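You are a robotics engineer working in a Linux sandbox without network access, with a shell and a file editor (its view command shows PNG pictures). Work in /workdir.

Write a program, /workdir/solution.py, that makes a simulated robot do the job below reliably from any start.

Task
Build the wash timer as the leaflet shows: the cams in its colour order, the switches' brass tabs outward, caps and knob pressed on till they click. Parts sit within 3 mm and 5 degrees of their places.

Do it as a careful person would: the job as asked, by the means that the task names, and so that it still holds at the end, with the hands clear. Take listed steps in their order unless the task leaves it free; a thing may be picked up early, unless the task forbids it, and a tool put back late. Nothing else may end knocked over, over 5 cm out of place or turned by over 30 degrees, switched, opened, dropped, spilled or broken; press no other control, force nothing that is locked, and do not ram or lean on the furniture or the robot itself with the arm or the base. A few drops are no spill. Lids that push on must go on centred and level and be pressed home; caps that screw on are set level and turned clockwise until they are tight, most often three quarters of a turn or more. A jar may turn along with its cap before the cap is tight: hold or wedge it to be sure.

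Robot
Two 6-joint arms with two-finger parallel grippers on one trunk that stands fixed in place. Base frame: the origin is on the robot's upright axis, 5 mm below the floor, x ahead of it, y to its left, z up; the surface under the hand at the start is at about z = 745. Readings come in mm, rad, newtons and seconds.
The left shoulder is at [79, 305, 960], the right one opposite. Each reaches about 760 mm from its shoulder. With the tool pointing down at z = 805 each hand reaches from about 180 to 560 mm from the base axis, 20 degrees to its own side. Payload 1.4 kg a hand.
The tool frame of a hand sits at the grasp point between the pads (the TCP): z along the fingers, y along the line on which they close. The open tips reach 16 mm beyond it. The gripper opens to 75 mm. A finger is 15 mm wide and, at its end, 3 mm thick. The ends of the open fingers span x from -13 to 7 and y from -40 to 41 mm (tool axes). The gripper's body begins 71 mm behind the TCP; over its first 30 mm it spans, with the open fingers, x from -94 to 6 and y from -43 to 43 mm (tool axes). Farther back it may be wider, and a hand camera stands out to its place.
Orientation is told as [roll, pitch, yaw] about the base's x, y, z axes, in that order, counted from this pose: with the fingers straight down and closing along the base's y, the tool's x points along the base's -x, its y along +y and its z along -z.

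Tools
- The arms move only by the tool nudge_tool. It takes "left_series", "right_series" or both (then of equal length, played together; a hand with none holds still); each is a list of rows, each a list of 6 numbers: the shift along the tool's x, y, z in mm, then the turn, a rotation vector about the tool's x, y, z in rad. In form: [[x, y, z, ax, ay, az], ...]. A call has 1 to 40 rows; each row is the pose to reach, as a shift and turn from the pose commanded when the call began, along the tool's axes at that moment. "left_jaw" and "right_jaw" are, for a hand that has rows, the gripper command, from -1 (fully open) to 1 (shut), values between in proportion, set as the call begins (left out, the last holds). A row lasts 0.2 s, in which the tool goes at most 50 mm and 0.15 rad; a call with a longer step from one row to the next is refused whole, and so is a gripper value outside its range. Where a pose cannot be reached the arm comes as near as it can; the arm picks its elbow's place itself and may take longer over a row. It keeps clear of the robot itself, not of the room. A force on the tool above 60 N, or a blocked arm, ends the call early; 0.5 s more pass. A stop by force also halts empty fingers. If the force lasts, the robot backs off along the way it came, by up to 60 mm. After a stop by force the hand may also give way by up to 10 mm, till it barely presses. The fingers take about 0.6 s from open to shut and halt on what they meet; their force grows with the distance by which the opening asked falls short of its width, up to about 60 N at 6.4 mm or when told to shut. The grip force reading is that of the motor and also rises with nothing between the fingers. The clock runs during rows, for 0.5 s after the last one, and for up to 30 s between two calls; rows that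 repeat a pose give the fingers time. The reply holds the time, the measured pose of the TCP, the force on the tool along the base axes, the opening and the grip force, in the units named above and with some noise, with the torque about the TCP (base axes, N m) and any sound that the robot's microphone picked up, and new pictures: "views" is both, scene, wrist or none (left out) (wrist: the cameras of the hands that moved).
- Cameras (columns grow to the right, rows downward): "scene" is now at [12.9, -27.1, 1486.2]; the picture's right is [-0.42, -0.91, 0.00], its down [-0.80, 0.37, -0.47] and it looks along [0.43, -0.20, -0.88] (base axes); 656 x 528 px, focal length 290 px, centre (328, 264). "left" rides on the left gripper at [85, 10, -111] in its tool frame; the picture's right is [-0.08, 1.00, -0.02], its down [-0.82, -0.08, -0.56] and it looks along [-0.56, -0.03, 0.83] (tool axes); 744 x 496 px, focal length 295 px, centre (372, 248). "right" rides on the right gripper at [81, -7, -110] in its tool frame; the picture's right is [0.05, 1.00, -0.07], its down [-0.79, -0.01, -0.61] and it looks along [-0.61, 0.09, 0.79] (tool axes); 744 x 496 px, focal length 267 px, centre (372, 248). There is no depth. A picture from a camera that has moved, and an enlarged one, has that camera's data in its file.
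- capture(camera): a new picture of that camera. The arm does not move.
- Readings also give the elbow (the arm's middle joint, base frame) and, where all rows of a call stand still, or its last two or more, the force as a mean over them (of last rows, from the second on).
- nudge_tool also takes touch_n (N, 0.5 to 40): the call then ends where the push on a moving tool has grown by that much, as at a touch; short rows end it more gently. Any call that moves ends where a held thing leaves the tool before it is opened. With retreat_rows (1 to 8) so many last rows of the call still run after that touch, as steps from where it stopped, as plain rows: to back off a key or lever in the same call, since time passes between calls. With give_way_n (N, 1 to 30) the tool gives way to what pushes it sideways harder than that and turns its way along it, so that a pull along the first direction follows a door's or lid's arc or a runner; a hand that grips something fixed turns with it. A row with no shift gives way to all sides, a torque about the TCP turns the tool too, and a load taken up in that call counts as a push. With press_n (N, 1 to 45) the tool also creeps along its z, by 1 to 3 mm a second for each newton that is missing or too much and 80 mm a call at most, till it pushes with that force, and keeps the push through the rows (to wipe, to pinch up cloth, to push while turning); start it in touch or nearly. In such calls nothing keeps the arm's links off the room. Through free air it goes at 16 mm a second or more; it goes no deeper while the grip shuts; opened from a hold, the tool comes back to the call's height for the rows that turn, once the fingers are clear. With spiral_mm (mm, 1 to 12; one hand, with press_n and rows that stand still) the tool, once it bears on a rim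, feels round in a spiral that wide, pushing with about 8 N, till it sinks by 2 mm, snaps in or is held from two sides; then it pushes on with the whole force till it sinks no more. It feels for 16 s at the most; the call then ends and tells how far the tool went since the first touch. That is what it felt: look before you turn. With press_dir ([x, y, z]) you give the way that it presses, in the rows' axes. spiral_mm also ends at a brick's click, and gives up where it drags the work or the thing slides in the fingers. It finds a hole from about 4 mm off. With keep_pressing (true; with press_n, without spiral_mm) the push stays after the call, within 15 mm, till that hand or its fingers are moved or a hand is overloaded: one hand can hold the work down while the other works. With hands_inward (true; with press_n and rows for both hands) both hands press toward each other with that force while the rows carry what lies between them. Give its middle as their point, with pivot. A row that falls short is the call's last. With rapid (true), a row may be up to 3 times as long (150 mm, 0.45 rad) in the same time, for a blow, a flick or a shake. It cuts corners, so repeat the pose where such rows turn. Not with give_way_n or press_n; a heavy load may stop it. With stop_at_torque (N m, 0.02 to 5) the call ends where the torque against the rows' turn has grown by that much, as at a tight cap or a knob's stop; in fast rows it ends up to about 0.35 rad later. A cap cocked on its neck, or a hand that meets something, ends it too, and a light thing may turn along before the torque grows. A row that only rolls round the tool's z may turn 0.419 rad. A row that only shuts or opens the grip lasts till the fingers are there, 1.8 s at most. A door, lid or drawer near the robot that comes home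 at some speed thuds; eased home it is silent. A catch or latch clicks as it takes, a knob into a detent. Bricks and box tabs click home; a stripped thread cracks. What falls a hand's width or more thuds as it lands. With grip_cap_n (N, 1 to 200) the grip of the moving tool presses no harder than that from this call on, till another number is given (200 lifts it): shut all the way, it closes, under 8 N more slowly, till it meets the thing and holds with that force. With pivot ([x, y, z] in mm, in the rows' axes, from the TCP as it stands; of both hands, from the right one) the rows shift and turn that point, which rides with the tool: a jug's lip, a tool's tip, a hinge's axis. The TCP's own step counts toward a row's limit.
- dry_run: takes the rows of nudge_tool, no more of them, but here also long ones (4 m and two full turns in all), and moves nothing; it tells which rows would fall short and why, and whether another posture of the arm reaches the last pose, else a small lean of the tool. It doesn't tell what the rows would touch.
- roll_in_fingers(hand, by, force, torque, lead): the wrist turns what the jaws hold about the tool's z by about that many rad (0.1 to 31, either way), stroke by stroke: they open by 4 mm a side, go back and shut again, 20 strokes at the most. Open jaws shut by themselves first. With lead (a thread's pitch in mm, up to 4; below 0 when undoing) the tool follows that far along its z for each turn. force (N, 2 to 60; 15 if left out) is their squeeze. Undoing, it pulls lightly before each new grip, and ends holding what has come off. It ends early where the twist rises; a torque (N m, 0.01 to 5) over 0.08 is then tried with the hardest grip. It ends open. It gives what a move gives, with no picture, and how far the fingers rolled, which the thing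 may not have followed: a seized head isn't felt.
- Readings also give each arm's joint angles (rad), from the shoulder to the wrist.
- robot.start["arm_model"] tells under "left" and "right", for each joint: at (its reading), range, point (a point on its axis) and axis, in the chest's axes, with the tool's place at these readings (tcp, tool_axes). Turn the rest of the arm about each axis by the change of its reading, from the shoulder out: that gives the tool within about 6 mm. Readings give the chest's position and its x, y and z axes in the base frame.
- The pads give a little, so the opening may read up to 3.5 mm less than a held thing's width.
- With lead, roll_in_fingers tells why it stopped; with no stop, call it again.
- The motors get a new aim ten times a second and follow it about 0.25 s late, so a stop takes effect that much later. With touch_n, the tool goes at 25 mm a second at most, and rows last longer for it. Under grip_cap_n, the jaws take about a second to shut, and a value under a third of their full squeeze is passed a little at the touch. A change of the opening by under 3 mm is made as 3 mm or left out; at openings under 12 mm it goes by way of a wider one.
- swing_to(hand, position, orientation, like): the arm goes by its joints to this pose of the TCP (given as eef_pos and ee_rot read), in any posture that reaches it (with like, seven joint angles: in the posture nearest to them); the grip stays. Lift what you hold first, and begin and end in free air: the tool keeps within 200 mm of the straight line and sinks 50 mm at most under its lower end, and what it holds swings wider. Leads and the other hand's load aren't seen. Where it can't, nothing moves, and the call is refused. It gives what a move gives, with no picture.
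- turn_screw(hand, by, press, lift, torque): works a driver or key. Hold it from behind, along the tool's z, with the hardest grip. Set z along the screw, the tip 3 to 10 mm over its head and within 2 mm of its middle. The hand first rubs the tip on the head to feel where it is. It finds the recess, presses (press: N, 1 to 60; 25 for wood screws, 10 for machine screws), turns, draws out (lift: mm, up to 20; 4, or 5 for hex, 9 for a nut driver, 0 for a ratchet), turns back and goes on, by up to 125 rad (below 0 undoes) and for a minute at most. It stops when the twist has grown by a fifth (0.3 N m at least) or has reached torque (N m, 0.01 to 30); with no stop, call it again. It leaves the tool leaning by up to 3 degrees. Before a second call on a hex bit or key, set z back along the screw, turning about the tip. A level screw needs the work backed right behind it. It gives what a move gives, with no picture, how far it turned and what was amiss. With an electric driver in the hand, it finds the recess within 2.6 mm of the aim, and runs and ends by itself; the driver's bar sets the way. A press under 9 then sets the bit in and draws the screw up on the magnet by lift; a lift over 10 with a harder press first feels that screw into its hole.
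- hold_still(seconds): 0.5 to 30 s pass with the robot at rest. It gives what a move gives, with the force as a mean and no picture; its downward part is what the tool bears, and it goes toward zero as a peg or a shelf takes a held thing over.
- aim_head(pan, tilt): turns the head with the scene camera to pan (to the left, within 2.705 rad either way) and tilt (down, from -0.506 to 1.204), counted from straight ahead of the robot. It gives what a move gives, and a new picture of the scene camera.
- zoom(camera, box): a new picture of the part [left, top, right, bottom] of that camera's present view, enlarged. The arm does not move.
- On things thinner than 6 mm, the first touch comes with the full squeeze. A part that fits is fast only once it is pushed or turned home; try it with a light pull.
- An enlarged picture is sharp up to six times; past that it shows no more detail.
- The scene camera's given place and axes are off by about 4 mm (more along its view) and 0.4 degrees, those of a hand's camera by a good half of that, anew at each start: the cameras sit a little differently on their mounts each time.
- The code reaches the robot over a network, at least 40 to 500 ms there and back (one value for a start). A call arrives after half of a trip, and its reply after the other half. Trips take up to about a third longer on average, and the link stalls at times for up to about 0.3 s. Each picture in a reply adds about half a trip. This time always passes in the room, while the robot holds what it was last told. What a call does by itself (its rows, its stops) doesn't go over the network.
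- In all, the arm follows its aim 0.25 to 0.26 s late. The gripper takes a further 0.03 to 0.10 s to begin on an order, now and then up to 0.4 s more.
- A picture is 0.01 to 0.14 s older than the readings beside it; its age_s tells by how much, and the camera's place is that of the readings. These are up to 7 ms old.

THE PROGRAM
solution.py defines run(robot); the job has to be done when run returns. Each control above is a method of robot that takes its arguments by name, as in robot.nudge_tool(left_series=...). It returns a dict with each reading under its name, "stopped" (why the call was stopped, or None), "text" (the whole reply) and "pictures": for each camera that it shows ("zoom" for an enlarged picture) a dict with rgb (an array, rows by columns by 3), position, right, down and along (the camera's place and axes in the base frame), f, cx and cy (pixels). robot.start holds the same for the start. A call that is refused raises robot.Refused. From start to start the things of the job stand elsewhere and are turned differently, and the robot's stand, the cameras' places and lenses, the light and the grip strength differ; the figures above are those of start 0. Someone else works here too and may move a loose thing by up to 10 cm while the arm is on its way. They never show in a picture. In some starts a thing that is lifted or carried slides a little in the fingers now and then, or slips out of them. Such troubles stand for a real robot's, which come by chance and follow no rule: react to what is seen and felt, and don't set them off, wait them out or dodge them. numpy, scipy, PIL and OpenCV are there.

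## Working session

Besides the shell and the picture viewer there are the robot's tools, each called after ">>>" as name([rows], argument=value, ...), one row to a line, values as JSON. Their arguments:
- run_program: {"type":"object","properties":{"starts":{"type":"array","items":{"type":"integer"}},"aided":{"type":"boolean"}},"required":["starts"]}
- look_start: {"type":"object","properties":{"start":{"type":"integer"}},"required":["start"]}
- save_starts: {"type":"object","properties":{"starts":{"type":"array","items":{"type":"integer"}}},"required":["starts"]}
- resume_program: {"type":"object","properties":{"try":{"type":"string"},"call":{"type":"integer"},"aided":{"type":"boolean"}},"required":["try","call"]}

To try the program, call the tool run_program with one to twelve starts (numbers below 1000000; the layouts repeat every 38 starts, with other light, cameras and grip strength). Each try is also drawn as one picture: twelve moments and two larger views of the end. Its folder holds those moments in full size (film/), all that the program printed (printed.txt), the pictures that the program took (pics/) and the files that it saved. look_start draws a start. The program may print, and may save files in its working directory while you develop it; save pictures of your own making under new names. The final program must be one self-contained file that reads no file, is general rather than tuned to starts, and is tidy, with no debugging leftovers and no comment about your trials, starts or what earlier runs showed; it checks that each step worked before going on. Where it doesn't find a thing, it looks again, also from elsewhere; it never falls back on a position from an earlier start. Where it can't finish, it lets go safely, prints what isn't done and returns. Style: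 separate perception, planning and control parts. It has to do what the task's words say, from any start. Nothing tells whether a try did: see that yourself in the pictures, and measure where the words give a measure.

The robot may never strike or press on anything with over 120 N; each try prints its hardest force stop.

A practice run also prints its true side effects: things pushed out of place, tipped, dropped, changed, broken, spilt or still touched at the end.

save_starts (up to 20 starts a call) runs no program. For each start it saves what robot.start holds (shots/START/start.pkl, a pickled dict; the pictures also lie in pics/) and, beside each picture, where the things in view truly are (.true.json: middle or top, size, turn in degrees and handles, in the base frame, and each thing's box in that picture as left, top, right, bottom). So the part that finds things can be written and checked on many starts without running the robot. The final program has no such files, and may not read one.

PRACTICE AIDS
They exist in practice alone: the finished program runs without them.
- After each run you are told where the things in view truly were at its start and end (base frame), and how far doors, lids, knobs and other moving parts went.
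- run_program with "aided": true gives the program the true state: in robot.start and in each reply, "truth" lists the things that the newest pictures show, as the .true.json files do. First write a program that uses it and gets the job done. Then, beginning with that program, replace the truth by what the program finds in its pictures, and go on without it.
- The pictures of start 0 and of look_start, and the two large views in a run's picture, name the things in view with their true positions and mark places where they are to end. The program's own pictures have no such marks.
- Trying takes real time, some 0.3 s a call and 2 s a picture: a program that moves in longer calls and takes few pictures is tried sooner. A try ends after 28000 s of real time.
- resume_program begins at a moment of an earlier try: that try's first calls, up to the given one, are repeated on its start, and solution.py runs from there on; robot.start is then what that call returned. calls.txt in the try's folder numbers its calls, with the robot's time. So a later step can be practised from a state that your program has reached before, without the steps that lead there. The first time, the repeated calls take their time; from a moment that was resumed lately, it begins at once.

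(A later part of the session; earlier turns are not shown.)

```bash
cd /workdir && ls -la . src dev runs | head -120
```

```text
.:
total 52
drwxr-xr-x  9 agent agent 4096 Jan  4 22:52 .
drwxr-xr-x 22 root  root  4096 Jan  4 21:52 ..
drwxr-xr-x  2 agent agent 4096 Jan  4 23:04 dev
drwxr-xr-x  2 agent agent 4096 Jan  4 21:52 pics
drwxr-xr-x 29 agent agent 4096 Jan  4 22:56 runs
drwxr-xr-x 22 agent agent 4096 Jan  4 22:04 shots
-rw-r--r--  1 agent agent 5439 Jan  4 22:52 solution.py
drwxr-xr-x  2 agent agent 4096 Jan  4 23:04 src
drwxr-xr-x  3 agent agent 4096 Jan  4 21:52 start0
drwxr-xr-x  2 agent agent 4096 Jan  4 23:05 tmp

dev:
total 132
drwxr-xr-x 2 agent agent 4096 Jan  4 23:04 .
drwxr-xr-x 9 agent agent 4096 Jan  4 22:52 ..
-rw-r--r-- 1 agent agent 2135 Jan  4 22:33 a0.py
-rw-r--r-- 1 agent agent 5175 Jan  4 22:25 base0.py
-rw-r--r-- 1 agent agent  886 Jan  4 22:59 dv.py
-rw-r--r-- 1 agent agent 1178 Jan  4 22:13 e1.py
-rw-r--r-- 1 agent agent 1511 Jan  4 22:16 e2.py
-rw-r--r-- 1 agent agent 2670 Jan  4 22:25 e3.py
-rw-r--r-- 1 agent agent 2719 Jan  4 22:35 e4.py
-rw-r--r-- 1 agent agent 1368 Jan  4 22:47 e5.py
-rw-r--r-- 1 agent agent  264 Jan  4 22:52 e6.py
-rw-r--r-- 1 agent agent  843 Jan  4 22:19 g0.py
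-rw-r--r-- 1 agent agent  904 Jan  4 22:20 g1.py
-rw-r--r-- 1 agent agent 2165 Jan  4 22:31 g2.py
-rw-r--r-- 1 agent agent 1350 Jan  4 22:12 k0.py
-rw-r--r-- 1 agent agent  993 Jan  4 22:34 k1.py
-rw-r--r-- 1 agent agent  858 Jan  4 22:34 k2.py
-rw-r--r-- 1 agent agent  738 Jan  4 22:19 ld.py
-rw-r--r-- 1 agent agent  684 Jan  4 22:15 mont.py
-rw-r--r-- 1 agent agent  864 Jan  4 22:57 mos.py
-rw-r--r-- 1 agent agent  969 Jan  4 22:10 ov.py
-rw-r--r-- 1 agent agent 2432 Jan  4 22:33 p0.py
-rw-r--r-- 1 agent agent 2373 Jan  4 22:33 p1.py
-rw-r--r-- 1 agent agent 1527 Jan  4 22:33 p2.py
-rw-r--r-- 1 agent agent 1251 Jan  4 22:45 s0.py
-rw-r--r-- 1 agent agent  716 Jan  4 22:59 t1.py
-rw-r--r-- 1 agent agent 1427 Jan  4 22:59 t2.py
-rw-r--r-- 1 agent agent  777 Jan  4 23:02 t3.py
-rw-r--r-- 1 agent agent 1552 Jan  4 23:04 t4.py
-rw-r--r-- 1 agent agent 8560 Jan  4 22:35 vis0.py

runs:
total 116
drwxr-xr-x 29 agent agent 4096 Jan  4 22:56 .
drwxr-xr-x  9 agent agent 4096 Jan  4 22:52 ..
drwxr-xr-x  4 agent agent 4096 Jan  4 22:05 002_start0
drwxr-xr-x  4 agent agent 4096 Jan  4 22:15 003_start0
drwxr-xr-x  4 agent agent 4096 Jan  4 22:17 004_start1
drwxr-xr-x  4 agent agent 4096 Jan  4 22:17 004_start2
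drwxr-xr-x  4 agent agent 4096 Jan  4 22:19 004_start3
drwxr-xr-x  4 agent agent 4096 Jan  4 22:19 004_start4
drwxr-xr-x  4 agent agent 4096 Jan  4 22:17 004_start5
drwxr-xr-x  4 agent agent 4096 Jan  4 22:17 004_start8
drwxr-xr-x  4 agent agent 4096 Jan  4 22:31 005_start10
drwxr-xr-x  4 agent agent 4096 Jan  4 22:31 005_start2
drwxr-xr-x  4 agent agent 4096 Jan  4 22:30 005_start9
drwxr-xr-x  4 agent agent 4096 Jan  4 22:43 006_start1
drwxr-xr-x  4 agent agent 4096 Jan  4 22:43 006_start9
drwxr-xr-x  4 agent agent 4096 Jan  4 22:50 007_start1
drwxr-xr-x  4 agent agent 4096 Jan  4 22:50 007_start9
drwxr-xr-x  4 agent agent 4096 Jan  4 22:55 008_start0
drwxr-xr-x  4 agent agent 4096 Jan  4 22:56 008_start11
drwxr-xr-x  4 agent agent 4096 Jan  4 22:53 008_start12
drwxr-xr-x  4 agent agent 4096 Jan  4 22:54 008_start13
drwxr-xr-x  4 agent agent 4096 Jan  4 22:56 008_start14
drwxr-xr-x  4 agent agent 4096 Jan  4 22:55 008_start15
drwxr-xr-x  4 agent agent 4096 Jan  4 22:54 008_start16
drwxr-xr-x  4 agent agent 4096 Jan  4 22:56 008_start17
drwxr-xr-x  4 agent agent 4096 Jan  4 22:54 008_start18
drwxr-xr-x  4 agent agent 4096 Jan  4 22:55 008_start19
drwxr-xr-x  4 agent agent 4096 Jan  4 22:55 008_start6
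drwxr-xr-x  4 agent agent 4096 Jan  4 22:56 008_start7

src:
total 68
drwxr-xr-x 2 agent agent  4096 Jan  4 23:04 .
drwxr-xr-x 9 agent agent  4096 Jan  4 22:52 ..
-rw-r--r-- 1 agent agent  7470 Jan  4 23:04 10_geometry.py
-rw-r--r-- 1 agent agent  9222 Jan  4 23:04 20_shapes.py
-rw-r--r-- 1 agent agent 11007 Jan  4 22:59 30_vision.py
-rw-r--r-- 1 agent agent  9503 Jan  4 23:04 40_finding.py
-rw-r--r-- 1 agent agent 13207 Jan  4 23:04 50_planning.py
```

```bash
cd /workdir && cat src/10_geometry.py src/20_shapes.py
```

```text
"""Builds the wash timer with two soft arms, a head camera and two hand cameras.

Lengths are in mm, angles in rad, forces in N. A pose is a 4 x 4 matrix in the base frame.
The file has five parts: geometry, perception, planning, control and the job itself.
"""
from dataclasses import dataclass, field

import cv2
import numpy as np
from scipy import fft
from scipy.optimize import least_squares, linear_sum_assignment
from scipy.spatial import ConvexHull
from scipy.spatial.transform import Rotation

# ==================================================================================================
# GEOMETRY
# ==================================================================================================

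DEG = np.pi / 180
UP = np.array([0.0, 0.0, 1.0])


class Trouble(Exception):
    """A step did not work out."""


def rot_x(angle):
    c, s = np.cos(angle), np.sin(angle)
    return np.array([[1, 0, 0], [0, c, -s], [0, s, c]])


def rot_y(angle):
    c, s = np.cos(angle), np.sin(angle)
    return np.array([[c, 0, s], [0, 1, 0], [-s, 0, c]])


def rot_z(angle):
    c, s = np.cos(angle), np.sin(angle)
    return np.array([[c, -s, 0], [s, c, 0], [0, 0, 1]])


def to_rotvec(rotation):
    return Rotation.from_matrix(rotation).as_rotvec()


def from_rotvec(vector):
    return cv2.Rodrigues(np.array(vector, float))[0]


def make_pose(rotation, position=(0, 0, 0)):
    pose = np.eye(4)
    pose[:3, :3], pose[:3, 3] = rotation, position
    return pose


def level_pose(x, y, z, yaw=0.0):
    return make_pose(rot_z(yaw), (x, y, z))


def shifted(pose, shift):
    return make_pose(pose[:3, :3], pose[:3, 3] + shift)


def raised(pose, height):
    return shifted(pose, UP * height)


def turned(pose, rotvec, pivot):
    rotation = from_rotvec(rotvec)
    return make_pose(rotation, pivot - rotation @ pivot) @ pose


def invert(pose):
    return make_pose(pose[:3, :3].T, -pose[:3, :3].T @ pose[:3, 3])


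def apply(pose, points):
    return np.asarray(points, float) @ pose[:3, :3].T + pose[:3, 3]


def difference(pose, other):
    """Shift and turn that lead from other to pose, in base axes."""
    return np.r_[pose[:3, 3] - other[:3, 3], to_rotvec(pose[:3, :3] @ other[:3, :3].T)]


def yaw_of(pose):
    return np.arctan2(pose[1, 0], pose[0, 0])


def lean_of(pose):
    return np.arccos(np.clip(pose[2, 2], -1, 1))


def levelled(pose):
    return level_pose(*pose[:3, 3], yaw_of(pose))


def wrap(angle, period=2 * np.pi):
    return (angle + period / 2) % period - period / 2


def length(vectors):
    return np.linalg.norm(vectors, axis=-1)


def unit(vectors):
    return vectors / np.maximum(length(vectors), 1e-12)[..., None]


def polar(radius, angle):
    return np.stack([radius * np.cos(angle), radius * np.sin(angle)], -1)


def at_height(points, z):
    points = np.asarray(points, float)
    return np.concatenate([points, np.full((*points.shape[:-1], 1), float(z))], -1)


def hull_planes(points):
    """A convex solid as rows (normal, offset): inside is where normal . p <= offset."""
    equations = np.unique(ConvexHull(points).equations.round(5), axis=0)
    return equations * [1, 1, 1, -1]


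def moved_planes(pose, planes):
    normals = planes[:, :3] @ pose[:3, :3].T
    return np.c_[normals, planes[:, 3] + normals @ pose[:3, 3]]


def hidden_by(planes, points, eye):
    """Which points cannot be seen from the eye because the convex solid is in the way."""
    room = planes[:, 3] - points @ planes[:, :3].T
    slope = (eye - points) @ planes[:, :3].T
    cut = room / np.where(np.abs(slope) < 1e-9, 1e-9, slope)
    return np.where(slope < 0, cut, 0).max(1).clip(0) < np.where(slope >= 0, cut, 1).min(1)


class Kinematics:
    """The six joints of one arm."""

    LOW = np.array([-2.583, -1.536, 0.47, -1.536, 0.035, -2.059])     # keeps the elbow bent
    HIGH = np.array([3.019, 2.059, 3.054, 1.536, 3.107, 2.059])
    UPPER_ARM, WRIST, SHOULDER_OFFSET = 264.0, 74.0, 20.0
    FOREARM = np.array([-60.0, 0.0, 245.0])
    ELBOW_OFFSET = np.arctan2(60, 245)
    TOOL = np.array([44.0, 0.0, 166.3])

    def __init__(self, side):
        self.sign = 1 if side == "right" else -1
        self.shoulder = np.array([60.0, -300.0 * self.sign, 960.0])

    def chain(self, joints):
        """A point on each joint's axis, the axes, and the pose of the tool."""
        rotation = rot_z(self.sign * joints[0])
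        point = self.shoulder + rotation[:, 0] * self.SHOULDER_OFFSET
        points, axes = [self.shoulder], [UP * self.sign]
        for angle, link in zip(joints[1:4], (UP * self.UPPER_ARM, self.FOREARM, UP * self.WRIST)):
            points.append(point)
            axes.append(rotation[:, 1])
            rotation = rotation @ rot_y(angle)
            point = point + rotation @ link
        rotation = rotation @ rot_x(self.sign * (joints[4] - np.pi / 2))
        points += [point, point]
        axes += [self.sign * rotation[:, 0], self.sign * rotation[:, 2]]
        rotation = rotation @ rot_z(self.sign * joints[5])
        return np.array(points), np.array(axes), make_pose(rotation, point + rotation @ self.TOOL)

    def forward(self, joints):
        return self.chain(joints)[2]

    def jacobian(self, joints, point):
        """Shift of a point (given in the tool frame) and turn of the tool, per joint angle."""
        points, axes, tool = self.chain(joints)
        return np.c_[np.cross(axes, apply(tool, point) - points), axes].T

    def weight_torques(self, joints):
        """Roughly what the arm's own weight puts on each joint, in N m."""
        points, axes, tool = self.chain(joints)
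        centres = np.vstack([(points[1:5] + points[2:6]) / 2, points[5] + 75 * tool[:3, 2]])
        weights = np.array([14.4, 9.6, 4.6, 3.9, 6.9]) * np.triu(np.ones((6, 5)), -1)
        levers = (weights @ centres - weights.sum(1)[:, None] * points) / 1000
        return levers[:, 0] * axes[:, 1] - levers[:, 1] * axes[:, 0]

    def inverse(self, pose):
        """Joint angles for a pose of the tool; the arm is stretched where that is too far off."""
        wrist = pose[:3, 3] - pose[:3, :3] @ self.TOOL - self.shoulder
        swing = np.arctan2(wrist[1], wrist[0])
        rest = rot_z(-swing) @ pose[:3, :3]
        pitch = np.arctan2(rest[0, 2], rest[2, 2]) % (2 * np.pi)
        rest = rot_y(-pitch) @ rest
        side = np.arctan2(-rest[1, 2], rest[2, 2])
        rest = rot_x(-side) @ rest
        out = np.hypot(*wrist[:2]) - self.SHOULDER_OFFSET - self.WRIST * np.sin(pitch)
        up = wrist[2] - self.WRIST * np.cos(pitch)
        upper, fore = self.UPPER_ARM, length(self.FOREARM)
        bend = np.arccos(np.clip((out**2 + up**2 - upper**2 - fore**2) / (2 * upper * fore),
                                 -1, np.cos(self.LOW[2] - self.ELBOW_OFFSET)))
        lift = np.arctan2(out, up) - np.arctan2(fore * np.sin(bend), upper + fore * np.cos(bend))
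        elbow = bend + self.ELBOW_OFFSET
        return np.array([self.sign * swing, lift, elbow, pitch - lift - elbow,
                         self.sign * side + np.pi / 2, self.sign * yaw_of(rest)])

    def margin(self, joints):
        """How far the joints are from their stops."""
        return min((joints - self.LOW).min(), (self.HIGH - joints).min())

    def nearest(self, pose):
        """Joint angles well within their stops that come near to a pose."""
        return np.clip(self.inverse(pose), self.LOW + 4 * DEG, self.HIGH - 4 * DEG)


ARMS = {side: Kinematics(side) for side in ("left", "right")}


# ==================================================================================================
# PERCEPTION: the shapes of things
# ==================================================================================================

def circle(radius, x=0.0, y=0.0):
    return polar(radius, np.arange(48) * np.pi / 24) + [x, y]


def rectangle(x0, y0, x1, y1):
    return np.array([[x0, y0], [x1, y0], [x1, y1], [x0, y1]], float)


def flatted(radius, flat):
    """A circle with a flat on its -y side."""
    return np.maximum(circle(radius), [-radius, -flat])


def along_outline(outline, spacing):
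    """Evenly spaced points on a closed outline, and its direction at them."""
    sides = np.roll(outline, -1, 0) - outline
    marks = np.r_[0, np.cumsum(length(sides))]
    count = max(8, round(marks[-1] / spacing))
    way = (np.arange(count) + 0.5) * marks[-1] / count
    index = np.searchsorted(marks, way) - 1
    directions = unit(sides)[index]
    return outline[index] + directions * (way - marks[index])[:, None], directions


class Prism:
    """An upright piece with a counter-clockwise outline; without height, a mark or a hole's rim.

    top, bottom and side tell how much the edges there count in a fit.
    """

    def __init__(self, outline, z0, z1=None, spacing=2.0, top=1.0, bottom=0.0, side=0.0):
        self.outline, self.z0, self.z1 = outline, z0, z0 if z1 is None else z1
        self.top, self.bottom, self.side, self.spacing = top, bottom, side, spacing
        self.points, self.directions = along_outline(outline, spacing)
        self.planes = None
        if z1 is not None:
            normals = polar(1, np.arange(16) * np.pi / 8)
            walls = np.c_[at_height(normals, 0), (outline @ normals.T).max(0) + 0.7]
            self.planes = np.vstack([walls, [0, 0, 1, z1 - 0.2], [0, 0, -1, -z0 - 0.2]])

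    def edges(self, eye):
        """Points, directions and weight of each edge that faces the eye."""
        if self.top:
            yield at_height(self.points, self.z1), at_height(self.directions, 0), self.top
        grazing = 0.15 * abs(eye[2] - self.z0)
        if self.bottom:
            sight = eye[:2] - self.points
            near = sight[:, 0] * self.directions[:, 1] - sight[:, 1] * self.directions[:, 0]
            near = near > grazing
            yield (at_height(self.points[near], self.z0), at_height(self.directions[near], 0),
                   self.bottom)
        rays = self.outline - eye[:2]
        middle = rays.mean(0)
        if self.side and length(middle) > grazing + length(rays - middle).max():
            bearing = np.arctan2(rays @ [-middle[1], middle[0]], rays @ middle)
            heights = np.arange(self.z0 + self.spacing / 2, self.z1, self.spacing)
            for corner in self.outline[[bearing.argmin(), bearing.argmax()]]:
                points = np.c_[np.tile(corner, (len(heights), 1)), heights]
                yield points, np.tile(UP, (len(heights), 1)), self.side


def visible_edges(shape, eye):
    """Points, directions and weights of the edges of a list of prisms that the eye can see."""
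    edges = [(*edge, index) for index, prism in enumerate(shape) for edge in prism.edges(eye)]
    points, directions = (np.vstack([edge[k] for edge in edges]) for k in (0, 1))
    weights, owners = (np.concatenate([[edge[k]] * len(edge[0]) for edge in edges]) for k in (2, 3))
    seen = np.ones(len(points), bool)
    for index, prism in enumerate(shape):
        if prism.planes is not None:
            seen &= (owners == index) | ~hidden_by(prism.planes, points, eye)
    return points[seen], directions[seen], weights[seen]


def face_edges(shape, z):
    """Points and directions of the level edges at about one height."""
    prisms = [prism for prism in shape
              if prism.top and abs(prism.z1 - z) < 2.1 or prism.bottom and abs(prism.z0 - z) < 1]
    return (np.vstack([prism.points for prism in prisms]),
            np.vstack([prism.directions for prism in prisms]))


def solids_of(shape, pose):
    return [moved_planes(pose, prism.planes) for prism in shape if prism.planes is not None]


PLATE = 8.0                                       # thickness of all flat parts
DECK, PLINTH = 38.0, 46.0                         # heights on the gearbox
SHAFT_TOP, POST_TOP, PIN_TOP = 124.0, 115.5, 96.5
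POST_X, PIN_X, PIN_Y = 88.0, 46.0, 13.0
PILLAR = 58.0
LABEL_FIELDS = [(-39.05 + 17.28 * k, -38.0) for k in range(6)]
NOTCHES = {                                       # from and to, in degrees round each cam
    "red": [(23.5, 67.5), (203.5, 247.5)],
    "orange": [(63.5, 117.5), (193.5, 212.5), (313.5, 347.5)],
    "yellow": [(133.5, 257.5)],
    "green": [(33.5, 57.5), (163.5, 227.5)],
    "blue": [(3.5, 37.5), (113.5, 147.5), (303.5, 337.5)],
    "white": [(83.5, 187.5)],
}


def gearbox_shape():
    shape = [
        Prism(rectangle(-103.8, -49, 103.8, 49), 0, DECK - 0.6, 3.8, 0.3, 0.1),
        Prism(flatted(4.92, 2.97), DECK, SHAFT_TOP - 1, 3.2, 0.3, 0.2, 1),
        Prism(rectangle(34.2, -21.7, 57.7, 21.7), DECK, PLINTH - 0.5, 2.3, 1, 0.5),
        Prism(circle(17, -51.6, 25.9), DECK, 49, 2.2, 0.5, 0.5),
        Prism(rectangle(-75.2, -45.8, 75.2, -30.2), DECK, spacing=3),
    ]
    for sign in (-1, 1):
        shape += [Prism(circle(3.92, sign * POST_X), DECK, POST_TOP - 1, 3.2, 0.3, 0.2, 1),
                  Prism(circle(2.4, PIN_X, sign * PIN_Y), PLINTH, PIN_TOP - 1, 3.2, 0.3, 0, 1),
                  Prism(circle(2.6, sign * 95.7, 39.9), DECK, spacing=1.4),
                  Prism(circle(2.6, sign * 95.7, -39.9), DECK, spacing=1.4)]
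    return shape + [Prism(rectangle(x - 7.33, y - 6, x + 7.33, y + 6), DECK, spacing=3.3, top=0.5)
                    for x, y in LABEL_FIELDS]


def keyed_hole():
    return Prism(flatted(5.4, 3.4), PLATE, spacing=0.9)


def cam_shape(notches):
    angles = np.arange(0.5, 360, 2)
    radius = np.full(len(angles), 23.0)
    for start, end in notches:
        inside = (end - start) / 2 - np.abs(wrap(angles - (start + end) / 2, 360))
        radius -= 3 * np.clip(inside / 6 + 0.5, 0, 1)
    return [Prism(polar(radius, angles * DEG), 0, PLATE, 1.5, 1, 0.3), keyed_hole(),
            Prism(rectangle(-0.8, -18, 0.8, -6), PLATE, spacing=1.2)]


def ratchet_shape():
    angles = (np.arange(30)[:, None] * 12 + [0, 10.8]).ravel() * DEG
    teeth = Prism(polar(np.tile([22.6, 25.0], 30), angles), 0, PLATE, 1.3)
    backs = (teeth.points * teeth.directions).sum(1) > 0          # the steep faces are too short
    teeth.points, teeth.directions = teeth.points[backs], teeth.directions[backs]
    return [teeth, keyed_hole()]


def dial_shape():
    shape = [Prism(circle(28), 0, PLATE, 2, 1, 0.3), keyed_hole(),
             Prism(np.array([[0, -26.5], [3.3, -16.6], [-3.3, -16.6]]), PLATE)]
    for start in (0, 110, 190, 280):
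        arc = np.linspace(start, start + 70, 16) * DEG
        shape.append(Prism(np.vstack([polar(25.8, arc), polar(18.2, arc[::-1])]), PLATE, spacing=3))
    return shape


def switch_shape():
    return ([Prism(rectangle(-11.9, -21.9, 11.9, 21.9), 0, PLATE - 0.2, 1.5, 1, 0.3)]
            + [Prism(circle(3.1, 0, y), PLATE, spacing=1) for y in (-PIN_Y, PIN_Y)]
            + [Prism(rectangle(11, y - 3, 20, y + 3), 4.5, spacing=1.5, top=0.3)
               for y in (-14, 0, 14)])


def bridge_shape():
    return [Prism(rectangle(-102, -17, 102, 17), 0, PLATE, 3, 1, 0.3)] + [
        Prism(circle(radius, x), PLATE, spacing=1)
        for radius, x in ((5.1, -POST_X), (6.2, 0), (5.1, POST_X))]


def leaflet_panel(step):
    """Left, bottom, right and top of a step's panel, from the middle of the leaflet's foot."""
    row, column = divmod(step - 1, 5)
    return -202 + 80.8 * column, 182.7 - 87.3 * row, -121.2 + 80.8 * column, 270 - 87.3 * row


LEAFLET_LEAN = 60 * DEG
LEAFLET = [Prism(rectangle(-210, 0, 210, 297), 0, spacing=14)] + [
    Prism(rectangle(*leaflet_panel(step)), 0, spacing=14) for step in range(1, 16, 2)]
TRAY_FLOOR, TRAY_RIM = 4.0, 15.5
TRAY = Prism(rectangle(-133.5, -129, 133.5, 129), 0, TRAY_RIM, 5, 1, 0.5)
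TRAY_PEGS = [Prism(circle(3.5, x, 90), TRAY_FLOOR, 16, 1.5, 1, 1, 1) for x in (-33.5, 21.5)]


@dataclass(eq=False)
class Kind:
    """A sort of part. Its frame lies in its underside and is turned as the gearbox once fitted."""

    name: str
    shape: list
    height: float
    period: float                                 # turn after which it is the same; 0 if round
    count: int = 1


GEARBOX = Kind("gearbox", gearbox_shape(), DECK, 2 * np.pi)
CAMS = {colour: Kind(f"{colour} cam", cam_shape(notches), PLATE, 2 * np.pi)
        for colour, notches in NOTCHES.items()}
RATCHET = Kind("ratchet wheel", ratchet_shape(), PLATE, 2 * np.pi)
DIAL = Kind("dial", dial_shape(), PLATE, 2 * np.pi)
SWITCH = Kind("switch", switch_shape(), PLATE, 2 * np.pi, 6)
BRIDGE = Kind("bridge", bridge_shape(), PLATE, np.pi)
SPACER = Kind("pillar", [Prism(circle(8), 0, PILLAR, 1.5, 1, 0.5, 0.5),
                         Prism(circle(4.45), PILLAR, spacing=1)], PILLAR, 0, 2)
CAP = Kind("cap", [Prism(circle(8), 0, 12, 1, 1, 1, 1)], 14, 0, 2)
KNOB = Kind("knob", [Prism(circle(14), 0, 16.5, 1.5, 1, 0.3, 0.3),
                     Prism(circle(10.8), 18, spacing=1.2)], 18, 0)
```

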